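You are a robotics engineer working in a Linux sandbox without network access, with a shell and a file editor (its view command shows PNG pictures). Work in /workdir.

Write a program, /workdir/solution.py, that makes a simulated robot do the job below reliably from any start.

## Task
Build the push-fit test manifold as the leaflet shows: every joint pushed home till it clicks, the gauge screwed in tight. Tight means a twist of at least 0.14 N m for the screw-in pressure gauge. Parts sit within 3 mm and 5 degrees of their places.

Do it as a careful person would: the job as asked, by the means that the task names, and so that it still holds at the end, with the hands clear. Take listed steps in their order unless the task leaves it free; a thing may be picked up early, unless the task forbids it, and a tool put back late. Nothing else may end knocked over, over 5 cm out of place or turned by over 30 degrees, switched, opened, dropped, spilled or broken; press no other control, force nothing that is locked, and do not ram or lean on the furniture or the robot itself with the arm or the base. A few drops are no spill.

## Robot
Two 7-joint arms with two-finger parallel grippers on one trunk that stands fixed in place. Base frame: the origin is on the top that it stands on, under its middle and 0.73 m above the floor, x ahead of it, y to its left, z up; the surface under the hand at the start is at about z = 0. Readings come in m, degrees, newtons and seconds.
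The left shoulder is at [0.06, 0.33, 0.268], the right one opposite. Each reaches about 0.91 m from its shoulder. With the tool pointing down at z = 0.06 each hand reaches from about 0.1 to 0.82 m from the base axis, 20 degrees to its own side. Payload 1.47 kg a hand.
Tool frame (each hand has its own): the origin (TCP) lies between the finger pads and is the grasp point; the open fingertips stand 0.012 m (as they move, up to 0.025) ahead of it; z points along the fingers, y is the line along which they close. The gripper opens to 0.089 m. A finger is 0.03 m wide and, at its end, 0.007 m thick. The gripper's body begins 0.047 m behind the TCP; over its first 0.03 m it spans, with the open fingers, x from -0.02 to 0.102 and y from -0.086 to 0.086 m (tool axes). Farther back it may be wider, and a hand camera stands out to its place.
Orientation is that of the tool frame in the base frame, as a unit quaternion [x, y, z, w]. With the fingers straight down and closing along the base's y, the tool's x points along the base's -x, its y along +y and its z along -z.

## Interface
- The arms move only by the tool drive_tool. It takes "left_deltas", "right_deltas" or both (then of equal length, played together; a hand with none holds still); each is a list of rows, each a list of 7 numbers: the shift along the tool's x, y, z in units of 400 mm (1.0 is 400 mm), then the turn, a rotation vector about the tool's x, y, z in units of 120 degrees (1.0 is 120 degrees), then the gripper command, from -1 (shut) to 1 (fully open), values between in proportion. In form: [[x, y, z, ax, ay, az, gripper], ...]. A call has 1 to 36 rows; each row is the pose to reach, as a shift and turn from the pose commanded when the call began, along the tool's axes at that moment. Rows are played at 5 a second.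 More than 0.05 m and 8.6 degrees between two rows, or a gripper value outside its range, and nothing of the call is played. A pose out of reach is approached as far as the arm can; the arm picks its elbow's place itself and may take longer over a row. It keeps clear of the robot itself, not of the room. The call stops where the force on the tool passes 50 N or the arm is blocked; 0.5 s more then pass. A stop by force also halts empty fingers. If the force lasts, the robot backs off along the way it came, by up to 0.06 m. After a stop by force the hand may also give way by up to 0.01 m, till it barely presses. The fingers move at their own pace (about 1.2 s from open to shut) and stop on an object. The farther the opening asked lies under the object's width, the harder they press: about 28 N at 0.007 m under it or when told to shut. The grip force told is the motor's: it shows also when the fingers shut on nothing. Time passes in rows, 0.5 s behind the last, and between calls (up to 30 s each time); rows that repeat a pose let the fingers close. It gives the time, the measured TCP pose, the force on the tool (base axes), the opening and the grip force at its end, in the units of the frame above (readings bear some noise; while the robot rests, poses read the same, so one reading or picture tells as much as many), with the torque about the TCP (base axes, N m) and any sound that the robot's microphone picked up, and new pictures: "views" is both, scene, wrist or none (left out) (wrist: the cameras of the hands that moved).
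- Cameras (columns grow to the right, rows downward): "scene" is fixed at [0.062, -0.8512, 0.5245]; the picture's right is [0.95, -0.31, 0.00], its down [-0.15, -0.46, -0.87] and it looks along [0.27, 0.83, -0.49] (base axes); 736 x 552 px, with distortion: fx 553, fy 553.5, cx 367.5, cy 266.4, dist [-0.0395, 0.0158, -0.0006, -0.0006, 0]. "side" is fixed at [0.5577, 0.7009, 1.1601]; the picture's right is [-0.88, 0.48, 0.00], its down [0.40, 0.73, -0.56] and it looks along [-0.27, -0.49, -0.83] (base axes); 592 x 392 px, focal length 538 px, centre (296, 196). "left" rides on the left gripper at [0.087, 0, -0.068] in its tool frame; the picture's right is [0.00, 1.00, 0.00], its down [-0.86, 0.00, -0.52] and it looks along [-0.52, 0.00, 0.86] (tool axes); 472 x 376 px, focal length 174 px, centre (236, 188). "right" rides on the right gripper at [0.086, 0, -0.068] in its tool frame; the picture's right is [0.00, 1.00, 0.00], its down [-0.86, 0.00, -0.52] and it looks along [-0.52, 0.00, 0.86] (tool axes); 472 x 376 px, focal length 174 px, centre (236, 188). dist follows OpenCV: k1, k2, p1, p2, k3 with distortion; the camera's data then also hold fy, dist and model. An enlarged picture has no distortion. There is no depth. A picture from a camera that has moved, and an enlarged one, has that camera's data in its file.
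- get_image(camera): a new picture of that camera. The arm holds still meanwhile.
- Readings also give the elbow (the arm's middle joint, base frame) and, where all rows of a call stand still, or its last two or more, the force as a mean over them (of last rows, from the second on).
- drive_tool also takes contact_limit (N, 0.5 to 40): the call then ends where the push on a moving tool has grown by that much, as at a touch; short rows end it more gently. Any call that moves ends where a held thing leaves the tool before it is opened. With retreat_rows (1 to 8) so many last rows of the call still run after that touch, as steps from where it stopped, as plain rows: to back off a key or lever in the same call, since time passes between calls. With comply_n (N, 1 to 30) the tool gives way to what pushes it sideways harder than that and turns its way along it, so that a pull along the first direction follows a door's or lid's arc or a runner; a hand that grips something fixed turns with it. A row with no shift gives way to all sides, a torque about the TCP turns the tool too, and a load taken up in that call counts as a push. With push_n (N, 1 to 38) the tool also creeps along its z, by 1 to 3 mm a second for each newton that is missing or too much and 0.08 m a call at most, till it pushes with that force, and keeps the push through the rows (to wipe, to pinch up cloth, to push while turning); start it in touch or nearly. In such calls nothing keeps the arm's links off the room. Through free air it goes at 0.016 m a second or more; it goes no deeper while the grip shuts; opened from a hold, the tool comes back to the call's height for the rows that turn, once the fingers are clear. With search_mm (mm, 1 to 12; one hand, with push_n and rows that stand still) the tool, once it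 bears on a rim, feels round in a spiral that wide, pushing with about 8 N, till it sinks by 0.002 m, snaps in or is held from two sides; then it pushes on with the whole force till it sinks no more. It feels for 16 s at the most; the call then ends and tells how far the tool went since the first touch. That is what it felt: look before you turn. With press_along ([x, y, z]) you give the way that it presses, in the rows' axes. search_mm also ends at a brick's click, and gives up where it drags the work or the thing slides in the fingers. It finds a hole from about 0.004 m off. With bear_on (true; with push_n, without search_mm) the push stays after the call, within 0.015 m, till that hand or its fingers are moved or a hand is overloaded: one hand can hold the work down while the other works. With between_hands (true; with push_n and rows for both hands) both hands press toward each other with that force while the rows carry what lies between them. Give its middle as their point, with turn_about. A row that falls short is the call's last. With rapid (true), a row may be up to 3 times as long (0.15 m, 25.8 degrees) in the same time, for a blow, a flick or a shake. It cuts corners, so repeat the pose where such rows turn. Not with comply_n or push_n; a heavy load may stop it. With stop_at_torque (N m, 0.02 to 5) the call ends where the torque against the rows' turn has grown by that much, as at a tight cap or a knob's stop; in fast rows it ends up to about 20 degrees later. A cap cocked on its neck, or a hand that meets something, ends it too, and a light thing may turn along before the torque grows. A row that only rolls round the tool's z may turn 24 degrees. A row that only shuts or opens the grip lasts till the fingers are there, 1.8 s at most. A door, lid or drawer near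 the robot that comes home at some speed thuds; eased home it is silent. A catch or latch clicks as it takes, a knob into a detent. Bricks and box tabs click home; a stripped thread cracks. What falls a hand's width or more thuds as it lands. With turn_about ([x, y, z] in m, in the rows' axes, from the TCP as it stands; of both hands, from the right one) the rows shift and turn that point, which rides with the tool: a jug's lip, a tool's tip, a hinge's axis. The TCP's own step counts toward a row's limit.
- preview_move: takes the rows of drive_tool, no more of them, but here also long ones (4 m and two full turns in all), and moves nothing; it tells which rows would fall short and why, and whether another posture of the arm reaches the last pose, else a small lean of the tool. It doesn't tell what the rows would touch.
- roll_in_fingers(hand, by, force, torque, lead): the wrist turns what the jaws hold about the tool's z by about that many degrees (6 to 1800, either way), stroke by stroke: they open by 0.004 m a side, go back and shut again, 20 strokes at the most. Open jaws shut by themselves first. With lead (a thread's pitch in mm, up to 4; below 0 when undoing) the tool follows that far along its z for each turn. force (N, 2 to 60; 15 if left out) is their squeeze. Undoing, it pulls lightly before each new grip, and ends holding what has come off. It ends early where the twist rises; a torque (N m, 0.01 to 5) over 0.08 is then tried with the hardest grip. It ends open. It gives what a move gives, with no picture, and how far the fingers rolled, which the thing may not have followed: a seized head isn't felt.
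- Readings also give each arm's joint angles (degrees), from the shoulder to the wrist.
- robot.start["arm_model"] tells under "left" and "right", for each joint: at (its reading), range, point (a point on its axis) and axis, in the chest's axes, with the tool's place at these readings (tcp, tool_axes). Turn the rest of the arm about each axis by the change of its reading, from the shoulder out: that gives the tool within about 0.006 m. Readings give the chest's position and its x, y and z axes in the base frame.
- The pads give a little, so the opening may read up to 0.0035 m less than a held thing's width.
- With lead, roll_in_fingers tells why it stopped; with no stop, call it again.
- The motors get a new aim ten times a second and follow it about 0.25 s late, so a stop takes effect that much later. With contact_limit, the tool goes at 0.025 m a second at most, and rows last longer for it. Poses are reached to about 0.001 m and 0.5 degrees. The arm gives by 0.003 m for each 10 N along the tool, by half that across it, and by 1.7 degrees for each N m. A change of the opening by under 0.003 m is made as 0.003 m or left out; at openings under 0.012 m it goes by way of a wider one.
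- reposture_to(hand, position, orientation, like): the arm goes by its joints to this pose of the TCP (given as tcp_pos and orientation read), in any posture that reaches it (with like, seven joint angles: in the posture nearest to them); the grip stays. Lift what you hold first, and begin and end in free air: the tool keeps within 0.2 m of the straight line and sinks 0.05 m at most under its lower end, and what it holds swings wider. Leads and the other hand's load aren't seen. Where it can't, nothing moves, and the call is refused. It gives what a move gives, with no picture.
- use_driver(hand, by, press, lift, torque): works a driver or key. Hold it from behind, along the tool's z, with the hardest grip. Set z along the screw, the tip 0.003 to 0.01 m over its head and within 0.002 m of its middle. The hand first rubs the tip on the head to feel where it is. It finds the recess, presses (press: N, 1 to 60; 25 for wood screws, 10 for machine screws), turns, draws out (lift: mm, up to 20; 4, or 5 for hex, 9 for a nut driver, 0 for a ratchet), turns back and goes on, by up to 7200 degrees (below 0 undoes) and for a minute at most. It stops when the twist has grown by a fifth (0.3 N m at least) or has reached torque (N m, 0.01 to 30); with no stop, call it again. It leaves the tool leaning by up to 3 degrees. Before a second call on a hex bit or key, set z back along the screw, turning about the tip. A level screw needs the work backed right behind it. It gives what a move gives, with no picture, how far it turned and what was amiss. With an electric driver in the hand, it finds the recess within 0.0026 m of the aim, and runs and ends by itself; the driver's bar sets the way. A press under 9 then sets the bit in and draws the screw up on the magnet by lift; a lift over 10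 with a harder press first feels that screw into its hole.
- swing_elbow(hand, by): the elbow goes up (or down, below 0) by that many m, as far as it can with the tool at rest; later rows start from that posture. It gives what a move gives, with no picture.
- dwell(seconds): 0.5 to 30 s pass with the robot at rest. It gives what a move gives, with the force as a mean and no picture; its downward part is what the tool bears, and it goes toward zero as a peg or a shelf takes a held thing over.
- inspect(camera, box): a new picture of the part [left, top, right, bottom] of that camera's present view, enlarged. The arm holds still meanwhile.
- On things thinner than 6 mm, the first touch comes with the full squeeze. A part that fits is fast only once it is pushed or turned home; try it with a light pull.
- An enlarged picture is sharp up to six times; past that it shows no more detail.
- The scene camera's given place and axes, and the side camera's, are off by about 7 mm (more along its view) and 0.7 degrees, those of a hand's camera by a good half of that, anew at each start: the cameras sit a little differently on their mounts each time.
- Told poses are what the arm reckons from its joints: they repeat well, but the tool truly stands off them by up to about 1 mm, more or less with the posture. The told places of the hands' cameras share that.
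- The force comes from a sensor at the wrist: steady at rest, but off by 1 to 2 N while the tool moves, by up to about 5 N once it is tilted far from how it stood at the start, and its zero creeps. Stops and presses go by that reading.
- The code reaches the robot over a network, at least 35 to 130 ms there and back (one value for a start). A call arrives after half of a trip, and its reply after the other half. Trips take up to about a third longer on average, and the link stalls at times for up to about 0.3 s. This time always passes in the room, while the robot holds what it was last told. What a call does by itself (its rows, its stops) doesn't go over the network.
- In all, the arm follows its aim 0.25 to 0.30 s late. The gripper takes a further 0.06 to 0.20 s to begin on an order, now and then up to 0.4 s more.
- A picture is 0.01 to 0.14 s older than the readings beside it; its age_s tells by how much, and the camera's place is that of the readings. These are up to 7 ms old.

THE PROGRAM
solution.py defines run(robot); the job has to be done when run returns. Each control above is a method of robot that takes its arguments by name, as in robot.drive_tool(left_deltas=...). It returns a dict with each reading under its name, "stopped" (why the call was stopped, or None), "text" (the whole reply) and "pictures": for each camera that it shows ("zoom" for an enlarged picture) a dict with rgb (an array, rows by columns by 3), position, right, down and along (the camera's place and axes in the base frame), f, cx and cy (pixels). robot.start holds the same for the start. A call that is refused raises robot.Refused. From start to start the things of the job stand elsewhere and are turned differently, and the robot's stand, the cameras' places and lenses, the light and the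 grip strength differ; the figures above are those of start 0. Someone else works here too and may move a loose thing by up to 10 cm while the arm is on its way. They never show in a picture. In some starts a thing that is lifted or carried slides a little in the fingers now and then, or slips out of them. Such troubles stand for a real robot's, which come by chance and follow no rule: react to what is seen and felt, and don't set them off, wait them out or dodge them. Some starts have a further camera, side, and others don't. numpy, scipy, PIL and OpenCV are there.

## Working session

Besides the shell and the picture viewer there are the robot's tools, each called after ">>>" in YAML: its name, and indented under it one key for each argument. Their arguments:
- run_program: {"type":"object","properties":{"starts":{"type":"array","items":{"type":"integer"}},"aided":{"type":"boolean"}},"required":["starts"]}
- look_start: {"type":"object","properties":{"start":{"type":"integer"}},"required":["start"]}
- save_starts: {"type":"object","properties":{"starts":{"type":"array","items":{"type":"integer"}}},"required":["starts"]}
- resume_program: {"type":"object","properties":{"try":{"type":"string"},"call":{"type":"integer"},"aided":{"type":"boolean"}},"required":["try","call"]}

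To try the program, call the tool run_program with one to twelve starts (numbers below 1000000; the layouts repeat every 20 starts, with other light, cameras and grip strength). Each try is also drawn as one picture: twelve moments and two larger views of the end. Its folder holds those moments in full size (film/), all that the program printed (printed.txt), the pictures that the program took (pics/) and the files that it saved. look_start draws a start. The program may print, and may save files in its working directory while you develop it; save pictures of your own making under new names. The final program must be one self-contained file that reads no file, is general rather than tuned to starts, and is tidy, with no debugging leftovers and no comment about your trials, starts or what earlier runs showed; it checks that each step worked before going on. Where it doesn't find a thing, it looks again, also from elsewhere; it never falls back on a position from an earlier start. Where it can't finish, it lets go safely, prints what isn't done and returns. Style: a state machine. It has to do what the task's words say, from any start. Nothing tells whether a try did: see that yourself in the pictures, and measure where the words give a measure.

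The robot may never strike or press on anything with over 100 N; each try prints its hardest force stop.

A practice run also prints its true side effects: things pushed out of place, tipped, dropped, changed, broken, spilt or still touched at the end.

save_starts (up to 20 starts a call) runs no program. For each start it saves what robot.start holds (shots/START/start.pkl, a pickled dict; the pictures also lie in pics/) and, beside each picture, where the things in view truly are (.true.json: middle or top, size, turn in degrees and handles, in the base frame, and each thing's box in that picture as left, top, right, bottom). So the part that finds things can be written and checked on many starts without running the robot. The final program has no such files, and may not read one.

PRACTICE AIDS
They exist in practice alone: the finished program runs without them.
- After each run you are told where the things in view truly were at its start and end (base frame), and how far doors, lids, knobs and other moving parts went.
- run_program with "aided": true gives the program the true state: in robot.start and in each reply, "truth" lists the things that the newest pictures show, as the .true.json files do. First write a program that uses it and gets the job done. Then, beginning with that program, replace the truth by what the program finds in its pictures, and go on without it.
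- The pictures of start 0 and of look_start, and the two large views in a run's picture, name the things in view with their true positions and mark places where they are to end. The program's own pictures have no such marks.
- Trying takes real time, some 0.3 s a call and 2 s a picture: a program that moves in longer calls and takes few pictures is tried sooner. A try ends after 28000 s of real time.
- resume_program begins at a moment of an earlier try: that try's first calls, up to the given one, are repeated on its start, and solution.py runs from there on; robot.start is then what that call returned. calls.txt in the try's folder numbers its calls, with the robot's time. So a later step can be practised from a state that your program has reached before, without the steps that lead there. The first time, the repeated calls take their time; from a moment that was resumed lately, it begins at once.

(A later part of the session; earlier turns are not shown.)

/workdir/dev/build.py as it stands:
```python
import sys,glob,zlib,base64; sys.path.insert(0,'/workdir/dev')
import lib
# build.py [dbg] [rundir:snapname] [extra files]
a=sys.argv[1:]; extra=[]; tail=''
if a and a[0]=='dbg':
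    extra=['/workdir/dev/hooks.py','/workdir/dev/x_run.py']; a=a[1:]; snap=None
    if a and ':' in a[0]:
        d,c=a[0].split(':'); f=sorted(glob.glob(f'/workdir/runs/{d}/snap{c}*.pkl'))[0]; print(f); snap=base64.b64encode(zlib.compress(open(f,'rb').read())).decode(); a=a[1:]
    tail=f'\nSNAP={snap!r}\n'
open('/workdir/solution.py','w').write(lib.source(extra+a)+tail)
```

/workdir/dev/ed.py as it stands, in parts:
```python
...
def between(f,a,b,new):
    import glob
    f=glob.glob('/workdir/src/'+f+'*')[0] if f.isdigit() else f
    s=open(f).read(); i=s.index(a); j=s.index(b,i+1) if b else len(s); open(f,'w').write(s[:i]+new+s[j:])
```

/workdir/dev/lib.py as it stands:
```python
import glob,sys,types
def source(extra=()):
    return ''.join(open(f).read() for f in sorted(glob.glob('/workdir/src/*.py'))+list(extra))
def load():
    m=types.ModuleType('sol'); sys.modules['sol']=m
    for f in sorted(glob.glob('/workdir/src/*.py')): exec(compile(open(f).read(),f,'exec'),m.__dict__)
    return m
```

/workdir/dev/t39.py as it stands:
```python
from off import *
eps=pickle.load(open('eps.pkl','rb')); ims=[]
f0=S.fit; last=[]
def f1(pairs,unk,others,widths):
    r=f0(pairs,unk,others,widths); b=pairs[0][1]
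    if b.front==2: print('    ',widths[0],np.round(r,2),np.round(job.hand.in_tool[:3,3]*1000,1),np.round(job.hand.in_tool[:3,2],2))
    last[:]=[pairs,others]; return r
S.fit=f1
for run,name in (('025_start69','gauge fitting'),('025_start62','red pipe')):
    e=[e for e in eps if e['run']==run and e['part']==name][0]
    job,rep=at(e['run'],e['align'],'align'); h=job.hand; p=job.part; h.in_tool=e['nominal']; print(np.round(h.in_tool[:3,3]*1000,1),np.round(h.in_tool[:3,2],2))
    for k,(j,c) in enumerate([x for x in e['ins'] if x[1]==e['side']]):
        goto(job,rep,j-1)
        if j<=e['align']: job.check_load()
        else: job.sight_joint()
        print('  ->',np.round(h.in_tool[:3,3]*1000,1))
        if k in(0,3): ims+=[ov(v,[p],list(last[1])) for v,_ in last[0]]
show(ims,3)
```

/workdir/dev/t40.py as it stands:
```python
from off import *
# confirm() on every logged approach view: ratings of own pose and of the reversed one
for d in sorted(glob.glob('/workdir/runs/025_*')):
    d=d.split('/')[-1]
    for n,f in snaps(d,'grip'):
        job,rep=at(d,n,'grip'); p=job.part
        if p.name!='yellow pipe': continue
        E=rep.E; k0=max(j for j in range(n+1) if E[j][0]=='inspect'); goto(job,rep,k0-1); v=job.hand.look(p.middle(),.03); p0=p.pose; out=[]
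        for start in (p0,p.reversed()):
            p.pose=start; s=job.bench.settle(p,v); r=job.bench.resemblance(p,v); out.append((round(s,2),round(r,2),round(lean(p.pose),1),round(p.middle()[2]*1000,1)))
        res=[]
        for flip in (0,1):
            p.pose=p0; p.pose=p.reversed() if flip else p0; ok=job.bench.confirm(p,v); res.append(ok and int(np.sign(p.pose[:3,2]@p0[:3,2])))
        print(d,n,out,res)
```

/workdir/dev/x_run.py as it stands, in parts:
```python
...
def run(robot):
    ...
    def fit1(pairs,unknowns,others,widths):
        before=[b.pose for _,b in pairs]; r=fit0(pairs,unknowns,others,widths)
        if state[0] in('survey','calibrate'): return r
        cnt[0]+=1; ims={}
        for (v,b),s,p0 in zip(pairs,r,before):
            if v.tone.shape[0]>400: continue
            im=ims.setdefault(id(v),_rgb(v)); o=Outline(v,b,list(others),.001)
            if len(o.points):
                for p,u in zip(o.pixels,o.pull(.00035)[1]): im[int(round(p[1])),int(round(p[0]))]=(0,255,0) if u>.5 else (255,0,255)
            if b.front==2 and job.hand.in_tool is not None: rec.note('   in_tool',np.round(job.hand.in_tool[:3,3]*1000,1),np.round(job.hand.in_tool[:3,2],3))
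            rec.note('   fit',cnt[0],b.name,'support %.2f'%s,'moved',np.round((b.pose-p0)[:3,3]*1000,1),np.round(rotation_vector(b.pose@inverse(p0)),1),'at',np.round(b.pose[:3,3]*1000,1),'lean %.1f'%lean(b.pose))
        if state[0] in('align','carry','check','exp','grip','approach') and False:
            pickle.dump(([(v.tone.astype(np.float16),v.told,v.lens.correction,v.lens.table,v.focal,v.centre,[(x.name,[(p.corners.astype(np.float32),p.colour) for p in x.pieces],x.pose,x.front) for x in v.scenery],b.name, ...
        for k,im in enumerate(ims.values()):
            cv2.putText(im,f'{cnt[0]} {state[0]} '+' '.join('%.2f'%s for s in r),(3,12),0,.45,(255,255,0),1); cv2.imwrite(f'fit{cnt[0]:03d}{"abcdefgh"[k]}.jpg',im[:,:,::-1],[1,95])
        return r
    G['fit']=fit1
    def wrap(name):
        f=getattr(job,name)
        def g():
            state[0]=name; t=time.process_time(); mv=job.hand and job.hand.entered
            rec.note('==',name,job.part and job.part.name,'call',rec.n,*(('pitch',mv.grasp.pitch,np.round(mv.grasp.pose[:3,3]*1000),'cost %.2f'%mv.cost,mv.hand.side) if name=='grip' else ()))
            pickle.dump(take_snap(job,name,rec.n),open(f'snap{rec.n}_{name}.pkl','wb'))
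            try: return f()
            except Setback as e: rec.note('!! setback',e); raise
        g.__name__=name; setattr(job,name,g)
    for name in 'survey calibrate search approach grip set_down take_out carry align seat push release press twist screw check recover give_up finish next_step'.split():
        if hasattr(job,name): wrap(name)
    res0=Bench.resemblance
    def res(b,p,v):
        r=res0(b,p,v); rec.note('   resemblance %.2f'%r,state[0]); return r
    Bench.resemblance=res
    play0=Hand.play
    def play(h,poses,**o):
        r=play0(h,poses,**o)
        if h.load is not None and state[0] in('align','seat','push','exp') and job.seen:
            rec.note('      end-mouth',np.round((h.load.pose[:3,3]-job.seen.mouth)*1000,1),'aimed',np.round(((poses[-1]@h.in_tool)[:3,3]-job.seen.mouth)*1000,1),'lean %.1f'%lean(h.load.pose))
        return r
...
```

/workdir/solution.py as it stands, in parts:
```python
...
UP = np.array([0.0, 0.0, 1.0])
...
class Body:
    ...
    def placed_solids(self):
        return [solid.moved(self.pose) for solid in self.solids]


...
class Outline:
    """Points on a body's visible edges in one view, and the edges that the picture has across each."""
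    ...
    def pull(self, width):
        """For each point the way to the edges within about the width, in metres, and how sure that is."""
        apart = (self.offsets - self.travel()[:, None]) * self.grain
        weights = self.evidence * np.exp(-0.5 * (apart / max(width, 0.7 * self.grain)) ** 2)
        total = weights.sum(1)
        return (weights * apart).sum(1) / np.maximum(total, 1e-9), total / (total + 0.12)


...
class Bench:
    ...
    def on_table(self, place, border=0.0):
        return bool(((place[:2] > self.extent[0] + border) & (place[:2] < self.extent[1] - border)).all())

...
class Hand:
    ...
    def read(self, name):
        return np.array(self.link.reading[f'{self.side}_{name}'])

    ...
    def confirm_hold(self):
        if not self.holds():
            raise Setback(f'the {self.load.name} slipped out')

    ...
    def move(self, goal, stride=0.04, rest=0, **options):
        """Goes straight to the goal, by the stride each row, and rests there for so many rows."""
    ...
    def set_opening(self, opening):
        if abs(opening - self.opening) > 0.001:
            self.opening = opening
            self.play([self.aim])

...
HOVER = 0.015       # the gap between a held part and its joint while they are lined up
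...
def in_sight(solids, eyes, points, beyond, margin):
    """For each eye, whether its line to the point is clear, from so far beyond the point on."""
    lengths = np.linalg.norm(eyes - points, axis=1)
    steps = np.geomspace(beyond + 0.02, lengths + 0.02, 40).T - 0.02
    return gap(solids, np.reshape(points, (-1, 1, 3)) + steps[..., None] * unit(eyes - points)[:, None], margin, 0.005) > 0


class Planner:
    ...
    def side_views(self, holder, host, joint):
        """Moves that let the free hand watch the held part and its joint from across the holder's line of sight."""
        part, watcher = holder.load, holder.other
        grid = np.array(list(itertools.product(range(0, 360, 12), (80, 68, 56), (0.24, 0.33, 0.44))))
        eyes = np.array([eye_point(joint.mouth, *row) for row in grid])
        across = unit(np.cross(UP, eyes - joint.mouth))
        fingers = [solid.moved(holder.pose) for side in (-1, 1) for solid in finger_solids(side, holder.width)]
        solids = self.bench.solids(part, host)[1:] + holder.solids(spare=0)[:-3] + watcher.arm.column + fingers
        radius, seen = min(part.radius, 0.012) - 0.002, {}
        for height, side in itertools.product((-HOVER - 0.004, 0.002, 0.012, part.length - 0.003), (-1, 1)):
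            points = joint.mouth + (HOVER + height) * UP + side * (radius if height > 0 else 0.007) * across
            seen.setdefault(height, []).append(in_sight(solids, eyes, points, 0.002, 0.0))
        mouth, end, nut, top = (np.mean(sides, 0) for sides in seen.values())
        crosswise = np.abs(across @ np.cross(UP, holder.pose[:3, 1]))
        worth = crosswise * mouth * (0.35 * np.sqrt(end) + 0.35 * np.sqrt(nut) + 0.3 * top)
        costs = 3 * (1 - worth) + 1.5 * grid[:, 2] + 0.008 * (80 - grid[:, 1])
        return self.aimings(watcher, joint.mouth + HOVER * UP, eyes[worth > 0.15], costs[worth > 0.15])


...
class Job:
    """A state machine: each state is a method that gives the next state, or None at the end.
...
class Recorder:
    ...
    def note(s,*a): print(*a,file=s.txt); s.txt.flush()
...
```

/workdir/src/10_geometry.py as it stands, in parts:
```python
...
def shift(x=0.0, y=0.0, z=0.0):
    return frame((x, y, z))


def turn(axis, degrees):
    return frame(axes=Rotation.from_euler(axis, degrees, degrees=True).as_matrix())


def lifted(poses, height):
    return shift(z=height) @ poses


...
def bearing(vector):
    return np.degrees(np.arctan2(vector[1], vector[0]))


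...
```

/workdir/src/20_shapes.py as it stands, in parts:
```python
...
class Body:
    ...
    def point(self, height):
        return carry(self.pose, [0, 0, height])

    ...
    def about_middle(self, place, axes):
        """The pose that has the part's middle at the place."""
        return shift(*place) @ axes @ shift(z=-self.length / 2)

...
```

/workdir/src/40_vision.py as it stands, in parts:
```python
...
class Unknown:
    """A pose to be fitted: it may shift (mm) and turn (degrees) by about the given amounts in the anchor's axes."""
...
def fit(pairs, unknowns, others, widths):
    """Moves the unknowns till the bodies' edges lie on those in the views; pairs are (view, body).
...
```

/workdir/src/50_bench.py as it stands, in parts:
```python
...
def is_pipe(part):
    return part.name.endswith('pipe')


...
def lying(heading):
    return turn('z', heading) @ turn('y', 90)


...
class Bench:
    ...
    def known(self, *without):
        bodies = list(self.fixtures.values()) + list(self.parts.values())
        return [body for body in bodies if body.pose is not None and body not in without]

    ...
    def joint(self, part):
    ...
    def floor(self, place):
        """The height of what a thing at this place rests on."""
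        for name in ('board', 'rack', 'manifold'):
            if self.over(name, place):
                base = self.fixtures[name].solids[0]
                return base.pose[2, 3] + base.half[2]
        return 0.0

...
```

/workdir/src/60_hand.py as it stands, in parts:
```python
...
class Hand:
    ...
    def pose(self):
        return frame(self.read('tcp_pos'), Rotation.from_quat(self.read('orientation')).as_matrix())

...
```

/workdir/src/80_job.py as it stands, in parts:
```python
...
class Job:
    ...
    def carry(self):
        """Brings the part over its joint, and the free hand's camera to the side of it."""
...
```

```bash
cd /workdir && python - <<'EOF'
import sys; sys.path.insert(0,'dev'); from ed import *
between('50',"        corners = carry(part.pose, np.vstack(","        return part.pose is not None\n\n    def confirm",'''        if self.ground(part) < -0.02 or part.middle()[2] < 0 or rating < 0.6 or support < 0.45:
            part.pose = None
''')
between('50',"    def settle(self","",'''    def ground(self, part):
        """Lets a part that seems to hover or sink in a little rest on its floor. Gives how far it hovered."""
        corners = carry(part.pose, np.vstack([piece.corners[::3] for piece in part.pieces]))
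        hover = min(corner[2] - self.floor(corner) for corner in corners[np.argsort(corners[:, 2])[:40]])
        part.pose = lifted(part.pose, -hover * (abs(hover) < 0.004))
        return hover

    def settle(self, part, *views):
        """Fits a resting part to the views. Gives the share of its outline that the first bears out."""
        middle, axis = part.middle(), part.pose[:3, 2]
        even = not any(self.floor(part.point(share * part.length)) for share in (0, 0.5, 1)) and middle[2] < 0.002 + part.radius
        if even and is_pipe(part):
            part.pose = part.about_middle(middle, lying(bearing(axis)))
        self.ground(part)
        if abs(axis[2]) > 0.7:
            unknown = Unknown(part, 'pose', (4, 4, 0.3), (0.2, 0.2, 15), shift(*middle))
        else:
            tilt = 6 if not even else 0.2 if is_pipe(part) else 3
            unknown = Unknown(part, 'pose', (4, 4, 0.2 if even else 2), (20, tilt, 8), shift(*middle) @ turn('z', bearing(axis)))
        return fit([(view, part) for view in views], [unknown], self.known(), (2, 1, 0.5, 0.3))[0]
''')
EOF
cd dev; python t40.py | cut -c1-200 | sed 's/np.float64//g' | head -6; sed -i "s/for run,name in .*/for run,name in (('025_start61','shut-off valve'),):/" t39.py; python t39.py | tail -20
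```

```text
025_start61 422 [(0.78, 0.59, (89.8), (7.5)), (0.66, 0.56, (90.3), (7.5))] [1, 1]
025_start62 471 [(0.7, 0.58, (90.0), (7.6)), (0.82, 0.64, (90.0), (7.6))] [-1, -1]
025_start64 339 [(0.81, 0.59, (89.8), (7.5)), (0.69, 0.5, (89.9), (7.6))] [1, 1]
025_start67 345 [(0.67, 0.5, (90.0), (7.6)), (0.81, 0.58, (89.9), (7.5))] [-1, -1]
025_start67 360 [(0.7, 0.49, (90.0), (7.6)), (0.81, 0.56, (89.9), (7.5))] [-1, -1]
025_start67 384 [(0.66, 0.49, (90.0), (7.6)), (0.8, 0.59, (89.9), (7.5))] [-1, -1]
     2.5 [0.56] [ 8.  -0.8 23.7] [-0.87 -0.01 -0.5 ]
     5 [0.57] [ 4.9 -0.6 26.2] [-0.83 -0.01 -0.55]
     1.2 [0.55] [ 7.7 -0.9 24. ] [-0.87 -0.01 -0.5 ]
  -> [ 5.  -0.6 26.1]
     2.5 [0.51 0.48] [ 5.9 -0.9 26.5] [-0.86 -0.01 -0.51]
     5 [0.51 0.55] [ 6.5 -0.6 25.7] [-0.87 -0.02 -0.49]
     1.2 [0.52 0.48] [ 5.8 -0.9 26.5] [-0.86 -0.01 -0.51]
     1.2 [0.53 0.38] [ 8.7 -0.8 23.2] [-0.86 -0.01 -0.51]
     1.2 [0.5  0.46] [ 5.7 -0.8 26.7] [-0.86 -0.01 -0.51]
     1.2 [0.51 0.31] [ 9.7 -1.  21.7] [-0.84 -0.02 -0.54]
     1.2 [0.5  0.32] [ 0.8 -0.7 30.5] [-0.81 -0.01 -0.58]
  -> [ 6.5 -0.6 25.7]
     2.5 [0.53 0.52] [ 6.5 -0.2 25.5] [-0.87 -0.02 -0.49]
     5 [0.53 0.55] [ 6.7 -0.3 25.3] [-0.87 -0.02 -0.48]
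     1.2 [0.53 0.56] [ 5.7 -0.3 26.4] [-0.86 -0.01 -0.51]
     1.2 [0.53 0.46] [ 7.9 -0.3 24. ] [-0.87 -0.01 -0.49]
     1.2 [0.53 0.56] [ 5.7 -0.3 26.5] [-0.86 -0.01 -0.51]
     1.2 [0.53 0.36] [ 8.9 -0.3 22.9] [-0.87 -0.01 -0.5 ]
     1.2 [0.49 0.34] [ 2.4 -0.3 29.9] [-0.87 -0.02 -0.5 ]
  -> [ 6.7 -0.3 25.3]
```

View /workdir/view/a.png

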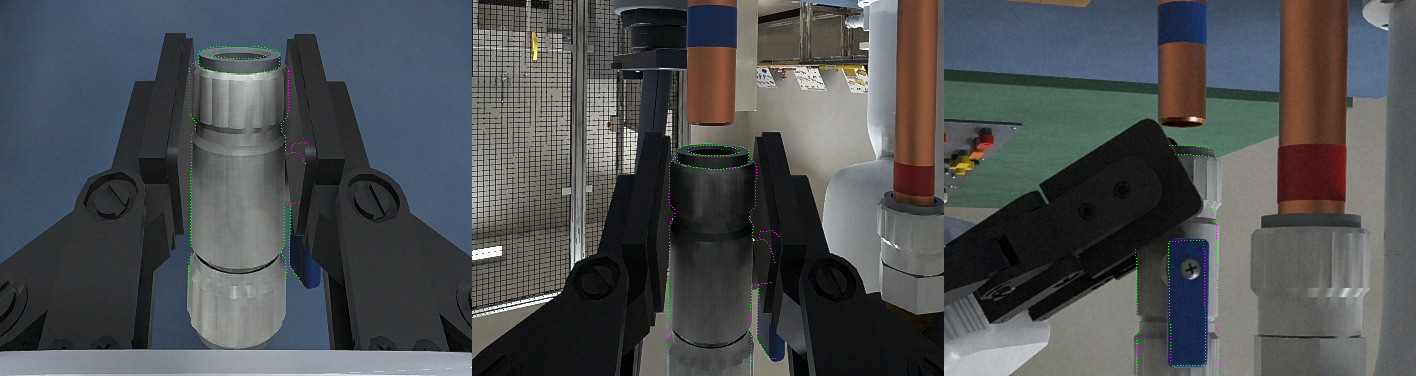

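```bash
cd /workdir && python - <<'EOF'
import sys; sys.path.insert(0,'dev'); from ed import *
sub('70',"        costs = 3 * (1 - worth) + 1.5 * grid[:, 2] + 0.008 * (80 - grid[:, 1])\n",
'''        middle = joint.mouth + (HOVER + 0.015) * UP
        backdrops = middle + (middle - eyes) * middle[2] / (eyes - middle)[:, 2:].clip(0.01)
        plain = in_sight(self.bench.fixtures['leaflet'].placed_solids() + holder.arm.column, backdrops, middle, 0.03, 0.0)
        plain &= [self.bench.on_table(place) for place in backdrops]    # white parts show best against the table
        costs = 3 * (1 - worth) + 1.5 * grid[:, 2] + 0.005 * (80 - grid[:, 1]) + (0.1 if is_pipe(part) else 0.45) * ~plain
''')
sub('70',"(80, 68, 56), (0.24","(80, 68, 56, 46), (0.24")
sub('dev/x_run.py',"    res0=Bench.resemblance\n","""    pin0=Bench.pin_down
    def pin(b,p,views,place):
        st=state[0]; state[0]='survey'; r=pin0(b,p,views,place); state[0]=st
        rec.note('   pin_down',p.name,np.round(place*1000),r,*((np.round(p.middle()*1000,1),np.round(p.pose[:3,2],2)) if r else ()))
        return r
    Bench.pin_down=pin
    res0=Bench.resemblance
""")
sub('dev/x_run.py',"r=res0(b,p,v); rec.note('   resemblance %.2f'%r,state[0]); return r","r=res0(b,p,v)\n        if state[0]!='survey': rec.note('   resemblance %.2f'%r,state[0])\n        return r")
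sub('dev/x_run.py',"        if state[0] in('survey','calibrate'): return r\n","        if state[0] in('survey','calibrate') or (pairs[0][1].front==2 and len(unknowns)==1 and isinstance(unknowns[0],GripUnknown)): return r\n        return draw(pairs,others,r,before)\n    def draw(pairs,others,r,before):\n")
sub('dev/x_run.py',"    G['fit']=fit1\n","""    G['fit']=fit1
    fl0=Hand.find_load
    def fl(h,views,others):
        p0=h.load.pose; r=fl0(h,views,others); prs=[(v,h.load) for v in views]
        os_=[Outline(v,h.load,list(others),.001) for v in views]
        draw(prs,others,[float(o.pull(.00035)[1].sum()/max(len(o.points),20)) for o in os_],[p0]*len(views)); return r
    Hand.find_load=fl
""")
EOF
cat > dev/x_drop.py <<'EOF'

_grip=Job.grip; _dropped={}
def _grip_drop(job):
    nxt=_grip(job); name=job.part.name; rnd=np.random.default_rng(int(abs(job.link.robot.start['left_tcp_pos'][0])*1e5)+len(_dropped)*7+len(job.bench.mounted))
    if name not in _dropped:
        _dropped[name]=1
        if rnd.random()<0.45:
            h=job.hand; job.link.robot.note('   DROP',name); h.move(shift(*rnd.uniform(-.012,.012,2))@h.aim); h.set_opening(h.span+.008); h.set_opening(0); h.confirm_hold()
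    return nxt
Job.grip=_grip_drop
EOF
python dev/t11.py 2 | cut -c1-300; python dev/build.py dbg dev/x_drop.py; python -c "import ast;ast.parse(open('solution.py').read())"; python -m pyflakes solution.py 2>&1 | head
```

```text
2 yel EARLY r-105 3.2|gau l-90 1.2|gau r0 1.2|rel r-45 1.1|shu l-45 1.7 err-60 t1|yel r-60 1.2|sto l-30 1.5 39
python3.13: No module named pyflakes
```

>>> run_program:
  starts: [80,83,86,91,92,95]

```text
start 80: the program ran to its end; ended at 516 s after 275 calls; force stops 0; side effects: none; picture: runs/026_start80/film.png
truly, at the start (base frame, m): red-taped copper pipe middle [0.345, 0.385, 0.07], turned -90.0 degrees; blue-taped copper pipe middle [0.345, 0.325, 0.043], turned -90.0 degrees; green-taped copper pipe middle [0.265, 0.385, 0.055], turned -90.0 degrees; push-fit gauge fitting middle [0.376, -0.017, 0.013], turned -160.0 degrees; screw-in pressure gauge middle [0.425, -0.101, 0.022], turned -178.0 degrees; push-fit relief valve middle [0.221, -0.437, 0.012], turned -83.0 degrees; push-fit shut-off valve middle [0.388, -0.221, 0.016], turned 93.0 degrees; yellow-taped copper pipe middle [0.384, 0.142, 0.008], turned -45.0 degrees; push-fit stop end middle [0.091, -0.231, 0.016], turned -59.0 degrees; leaflet middle [0.551, 0.174, 0.133], turned -84.0 degrees
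truly, at the end (base frame, m): red-taped copper pipe middle [0.265, 0.05, 0.117], turned 147.0 degrees; blue-taped copper pipe middle [0.328, 0.359, 0.028], turned -177.0 degrees; green-taped copper pipe middle [0.265, 0.385, 0.055], turned -90.0 degrees; push-fit gauge fitting middle [0.376, -0.017, 0.013], turned -160.0 degrees; screw-in pressure gauge middle [0.425, -0.101, 0.022], turned -178.0 degrees; push-fit relief valve middle [0.221, -0.437, 0.012], turned -83.0 degrees; push-fit shut-off valve middle [0.388, -0.221, 0.016], turned 93.0 degrees; yellow-taped copper pipe middle [0.384, 0.142, 0.008], turned -45.0 degrees; push-fit stop end middle [0.398, 0.54, 0.016], turned 70.0 degrees
grip: the stop end slipped out
grip: the red pipe slipped out
grip: the blue pipe slipped out
approach: no way to take the blue pipe
approach: no way to take the blue pipe
approach: no way to take the blue pipe
approach: no way to take the blue pipe
Not done: blue pipe, green pipe, gauge fitting, gauge, relief valve, shut-off valve, yellow pipe, stop end
clock 516.4 cpu 179

start 83: the program ran to its end; ended at 812 s after 457 calls; force stops 0; side effects: none; picture: runs/026_start83/film.png
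truly, at the start (base frame, m): red-taped copper pipe middle [0.295, 0.335, 0.07], turned -90.0 degrees; blue-taped copper pipe middle [0.295, 0.275, 0.043], turned -90.0 degrees; green-taped copper pipe middle [0.215, 0.335, 0.055], turned -90.0 degrees; push-fit gauge fitting middle [0.159, -0.277, 0.013], turned 168.0 degrees; screw-in pressure gauge middle [0.348, -0.11, 0.022], turned 70.0 degrees; push-fit relief valve middle [0.139, -0.065, 0.012], turned 152.0 degrees; push-fit shut-off valve middle [0.207, -0.378, 0.016], turned -113.0 degrees; yellow-taped copper pipe middle [0.209, 0.415, 0.008], turned -63.0 degrees; push-fit stop end middle [0.277, -0.108, 0.016], turned 164.0 degrees; leaflet middle [0.524, 0.0, 0.133], turned -90.0 degrees
truly, at the end (base frame, m): red-taped copper pipe middle [0.215, 0.0, 0.117], turned -26.0 degrees; blue-taped copper pipe middle [0.215, 0.095, 0.09], turned -35.0 degrees; green-taped copper pipe middle [0.215, -0.095, 0.102], turned -15.0 degrees; push-fit gauge fitting middle [0.159, -0.277, 0.013], turned 168.0 degrees; screw-in pressure gauge middle [0.348, -0.11, 0.022], turned 70.0 degrees; push-fit relief valve middle [0.461, 0.339, 0.012], turned 0.0 degrees; push-fit shut-off valve middle [0.398, 0.536, 0.011], turned -121.0 degrees; yellow-taped copper pipe middle [0.209, 0.415, 0.008], turned -63.0 degrees; push-fit stop end middle [0.277, -0.108, 0.016], turned 164.0 degrees
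grip: the left hand was stopped short: out of reach
grip: the left hand was stopped short: out of reach
grip: the left hand was stopped short: out of reach
grip: the left hand was stopped short: out of reach
grip: the left hand was stopped short: out of reach
grip: the left hand was stopped short: out of reach
grip: the left hand was stopped short: out of reach
grip: the left hand was stopped short: out of reach
grip: the left hand was stopped short: out of reach
grip: the left hand was stopped short: out of reach
grip: the left hand was stopped short: out of reach
grip: the left hand was stopped short: out of reach
grip: the left hand was stopped short: out of reach
grip: the relief valve slipped out
grip: the shut-off valve slipped out
grip: the green pipe slipped out
grip: the left hand was stopped short: out of reach
approach: no way to take the gauge fitting
grip: the left hand was stopped short: out of reach
approach: no way to take the gauge fitting
approach: no way to take the gauge fitting
grip: the left hand was stopped short: out of reach
approach: no way to take the gauge fitting
Not done: gauge fitting, gauge, relief valve, shut-off valve, yellow pipe, stop end
clock 812.3 cpu 244

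start 86: the program ran to its end; ended at 6651 s after 4058 calls; force stops 0; side effects: none; picture: runs/026_start86/film.png
truly, at the start (base frame, m): red-taped copper pipe middle [0.295, 0.335, 0.07], turned -90.0 degrees; blue-taped copper pipe middle [0.295, 0.275, 0.043], turned -90.0 degrees; green-taped copper pipe middle [0.215, 0.335, 0.055], turned -90.0 degrees; push-fit gauge fitting middle [0.29, -0.522, 0.013], turned -167.0 degrees; screw-in pressure gauge middle [0.344, -0.23, 0.022], turned 67.0 degrees; push-fit relief valve middle [0.277, -0.183, 0.013], turned 96.0 degrees; push-fit shut-off valve middle [0.292, 0.029, 0.011], turned -150.0 degrees; yellow-taped copper pipe middle [0.147, 0.009, 0.008], turned -3.0 degrees; push-fit stop end middle [0.06, -0.207, 0.016], turned -133.0 degrees; leaflet middle [0.523, 0.047, 0.133], turned -88.0 degrees
truly, at the end (base frame, m): red-taped copper pipe middle [0.215, 0.0, 0.117], turned -44.0 degrees; blue-taped copper pipe middle [0.215, 0.095, 0.09], turned -42.0 degrees; green-taped copper pipe middle [0.215, -0.095, 0.102], turned -7.0 degrees; push-fit gauge fitting middle [0.215, 0.0, 0.183], turned 105.0 degrees; screw-in pressure gauge middle [0.215, 0.0, 0.214], turned 13.0 degrees; push-fit relief valve middle [0.215, -0.095, 0.166], turned -20.0 degrees; push-fit shut-off valve middle [0.21, 0.095, 0.144], turned -91.0 degrees; yellow-taped copper pipe middle [-0.046, 0.031, 0.008], turned -14.0 degrees; push-fit stop end middle [-0.097, -0.045, 0.016], turned -123.0 degrees
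grip: the fingers met something on their way down to the yellow pipe
grip: the fingers met something on their way down to the yellow pipe
grip: the fingers met something on their way down to the yellow pipe
grip: the yellow pipe slipped out
search: the yellow pipe was not found
search: the yellow pipe was not found
grip: the stop end slipped out
search: the stop end was not found
search: the stop end was not found
search: the stop end was not found
grip: the green pipe slipped out
grip: the gauge fitting slipped out
grip: the gauge slipped out
grip: the shut-off valve slipped out
search: the yellow pipe was not found
search: the yellow pipe was not found
search: the yellow pipe was not found
Not done: yellow pipe, stop end
clock 6650.6 cpu 1213

start 91: the program ran to its end; ended at 1005 s after 517 calls; force stops 0; side effects: none; picture: runs/026_start91/film.png
truly, at the start (base frame, m): red-taped copper pipe middle [0.295, 0.335, 0.07], turned -90.0 degrees; blue-taped copper pipe middle [0.295, 0.275, 0.043], turned -90.0 degrees; green-taped copper pipe middle [0.215, 0.335, 0.055], turned -90.0 degrees; push-fit gauge fitting middle [0.266, -0.334, 0.018], turned 36.0 degrees; screw-in pressure gauge middle [0.293, -0.145, 0.022], turned 46.0 degrees; push-fit relief valve middle [0.035, -0.164, 0.012], turned -167.0 degrees; push-fit shut-off valve middle [0.331, 0.154, 0.011], turned 73.0 degrees; yellow-taped copper pipe middle [0.3, 0.418, 0.008], turned 141.0 degrees; push-fit stop end middle [0.134, -0.067, 0.016], turned 14.0 degrees; leaflet middle [0.465, 0.074, 0.133], turned -91.0 degrees
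truly, at the end (base frame, m): red-taped copper pipe middle [0.215, 0.0, 0.117], turned -36.0 degrees; blue-taped copper pipe middle [0.215, 0.095, 0.09], turned -141.0 degrees; green-taped copper pipe middle [0.215, -0.095, 0.102], turned -18.0 degrees; push-fit gauge fitting middle [0.215, 0.0, 0.183], turned 30.0 degrees; screw-in pressure gauge middle [0.215, 0.0, 0.214], turned 82.0 degrees; push-fit relief valve middle [0.215, -0.095, 0.166], turned -57.0 degrees; push-fit shut-off valve middle [0.21, 0.095, 0.144], turned -91.0 degrees; yellow-taped copper pipe middle [0.216, 0.094, 0.191], turned 18.0 degrees; push-fit stop end middle [0.216, 0.094, 0.216], turned -116.0 degrees
seat: the gauge does not go in
grip: the yellow pipe slipped out
The manifold is built.
clock 1005.2 cpu 237

start 92: the program ran to its end; ended at 646 s after 353 calls; force stops 0; side effects: none; picture: runs/026_start92/film.png
truly, at the start (base frame, m): red-taped copper pipe middle [0.295, 0.435, 0.07], turned -90.0 degrees; blue-taped copper pipe middle [0.295, 0.375, 0.043], turned -90.0 degrees; green-taped copper pipe middle [0.215, 0.435, 0.055], turned -90.0 degrees; push-fit gauge fitting middle [0.156, -0.094, 0.013], turned -92.0 degrees; screw-in pressure gauge middle [0.036, -0.186, 0.022], turned -167.0 degrees; push-fit relief valve middle [0.331, -0.297, 0.018], turned 131.0 degrees; push-fit shut-off valve middle [0.214, -0.195, 0.019], turned 114.0 degrees; yellow-taped copper pipe middle [0.275, 0.166, 0.008], turned -13.0 degrees; push-fit stop end middle [0.192, -0.269, 0.021], turned 43.0 degrees; leaflet middle [0.524, 0.1, 0.133], turned -90.0 degrees
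truly, at the end (base frame, m): red-taped copper pipe middle [0.295, 0.435, 0.07], turned -90.0 degrees; blue-taped copper pipe middle [0.295, 0.375, 0.043], turned -90.0 degrees; green-taped copper pipe middle [0.215, 0.435, 0.055], turned -90.0 degrees; push-fit gauge fitting middle [0.156, -0.094, 0.013], turned -92.0 degrees; screw-in pressure gauge middle [0.461, -0.22, 0.022], turned 26.0 degrees; push-fit relief valve middle [0.331, -0.297, 0.018], turned 131.0 degrees; push-fit shut-off valve middle [0.435, 0.458, 0.011], turned 180.0 degrees; yellow-taped copper pipe middle [0.275, 0.166, 0.008], turned -13.0 degrees; push-fit stop end middle [0.192, -0.269, 0.021], turned 43.0 degrees
grip: the gauge slipped out
grip: the shut-off valve slipped out
grip: the fingers met something on their way down to the yellow pipe
grip: the fingers met something on their way down to the yellow pipe
grip: the fingers met something on their way down to the yellow pipe
approach: no way to take the yellow pipe
grip: the fingers met something on their way down to the yellow pipe
grip: the fingers met something on their way down to the yellow pipe
approach: no way to take the yellow pipe
grip: the fingers met something on their way down to the yellow pipe
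grip: the fingers met something on their way down to the yellow pipe
grip: the red pipe has moved
grip: the red pipe has moved
grip: the red pipe has moved
grip: the red pipe has moved
grip: the red pipe has moved
grip: the red pipe has moved
grip: the red pipe has moved
grip: the red pipe has moved
grip: the red pipe has moved
grip: the red pipe has moved
grip: the red pipe has moved
grip: the red pipe has moved
grip: the red pipe has moved
Not done: red pipe, blue pipe, green pipe, gauge fitting, gauge, relief valve, shut-off valve, yellow pipe, stop end
clock 645.7 cpu 247

start 95: the program ran to its end; ended at 1063 s after 538 calls; force stops 0; side effects: none; picture: runs/026_start95/film.png
truly, at the start (base frame, m): red-taped copper pipe middle [0.395, 0.435, 0.07], turned -90.0 degrees; blue-taped copper pipe middle [0.395, 0.375, 0.043], turned -90.0 degrees; green-taped copper pipe middle [0.315, 0.435, 0.055], turned -90.0 degrees; push-fit gauge fitting middle [0.18, -0.236, 0.013], turned 171.0 degrees; screw-in pressure gauge middle [0.501, -0.239, 0.022], turned 14.0 degrees; push-fit relief valve middle [0.296, -0.24, 0.018], turned -92.0 degrees; push-fit shut-off valve middle [0.488, -0.313, 0.011], turned 123.0 degrees; yellow-taped copper pipe middle [0.428, 0.193, 0.008], turned -58.0 degrees; push-fit stop end middle [0.177, -0.298, 0.016], turned -110.0 degrees; leaflet middle [0.604, 0.022, 0.133], turned -92.0 degrees
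truly, at the end (base frame, m): red-taped copper pipe middle [0.315, 0.1, 0.117], turned 159.0 degrees; blue-taped copper pipe middle [0.315, 0.195, 0.09], turned -177.0 degrees; green-taped copper pipe middle [0.315, 0.005, 0.102], turned -88.0 degrees; push-fit gauge fitting middle [0.315, 0.1, 0.183], turned 166.0 degrees; screw-in pressure gauge middle [0.315, 0.1, 0.214], turned 110.0 degrees; push-fit relief valve middle [0.315, 0.005, 0.166], turned -34.0 degrees; push-fit shut-off valve middle [0.311, 0.195, 0.144], turned -90.0 degrees; yellow-taped copper pipe middle [0.316, 0.194, 0.191], turned -59.0 degrees; push-fit stop end middle [0.317, 0.194, 0.216], turned -141.0 degrees
grip: the gauge fitting slipped out
grip: the relief valve slipped out
grip: the yellow pipe slipped out
The manifold is built.
clock 1062.9 cpu 228
```

```bash
cd /workdir; ls; wc -l src/*.py; ls runs | tail -20; ls dev
```

```text
dev
exp
pics
runs
shots
solution.py
src
start0
tools
view
   101 src/10_geometry.py
   175 src/20_shapes.py
   233 src/30_arm.py
   361 src/40_vision.py
   281 src/50_bench.py
   287 src/60_hand.py
   394 src/70_planner.py
   541 src/80_job.py
  2373 total
020_start62
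021_start62
022_start62
023_start61
023_start62
023_start64
023_start67
024_start64
025_start61
025_start62
025_start64
025_start67
025_start69
025_start72
026_start80
026_start83
026_start86
026_start91
026_start92
026_start95
build.py
c2.py
ed.py
eps.pkl
fake.py
fm.py
hooks.py
layouts.pkl
lg.sh
lib.py
off.py
ov.py
poses.pkl
replay.py
samples.pkl
seatlog.py
t10.py
t11.py
t12.py
t13.py
t14.py
t15.py
t16.py
t17.py
t18.py
t19.py
t20.py
t21.py
t22.py
t23.py
t24.py
t25.py
t26.py
t27.py
t28.py
t29.py
t3.py
t30.py
t31.py
t32.py
t33.py
t34.py
t35.py
t36.py
t37.py
t38.py
t39.py
t4.py
t40.py
t5.py
t6.py
t7.py
t8.py
t9.py
t_arm.py
t_v1.py
t_v2.py
viz.py
x_data.py
x_drop.py
x_find.py
x_keep.py
x_leaf.py
x_ref.py
x_run.py
x_screw.py
x_survey.py
x_turn.py
```

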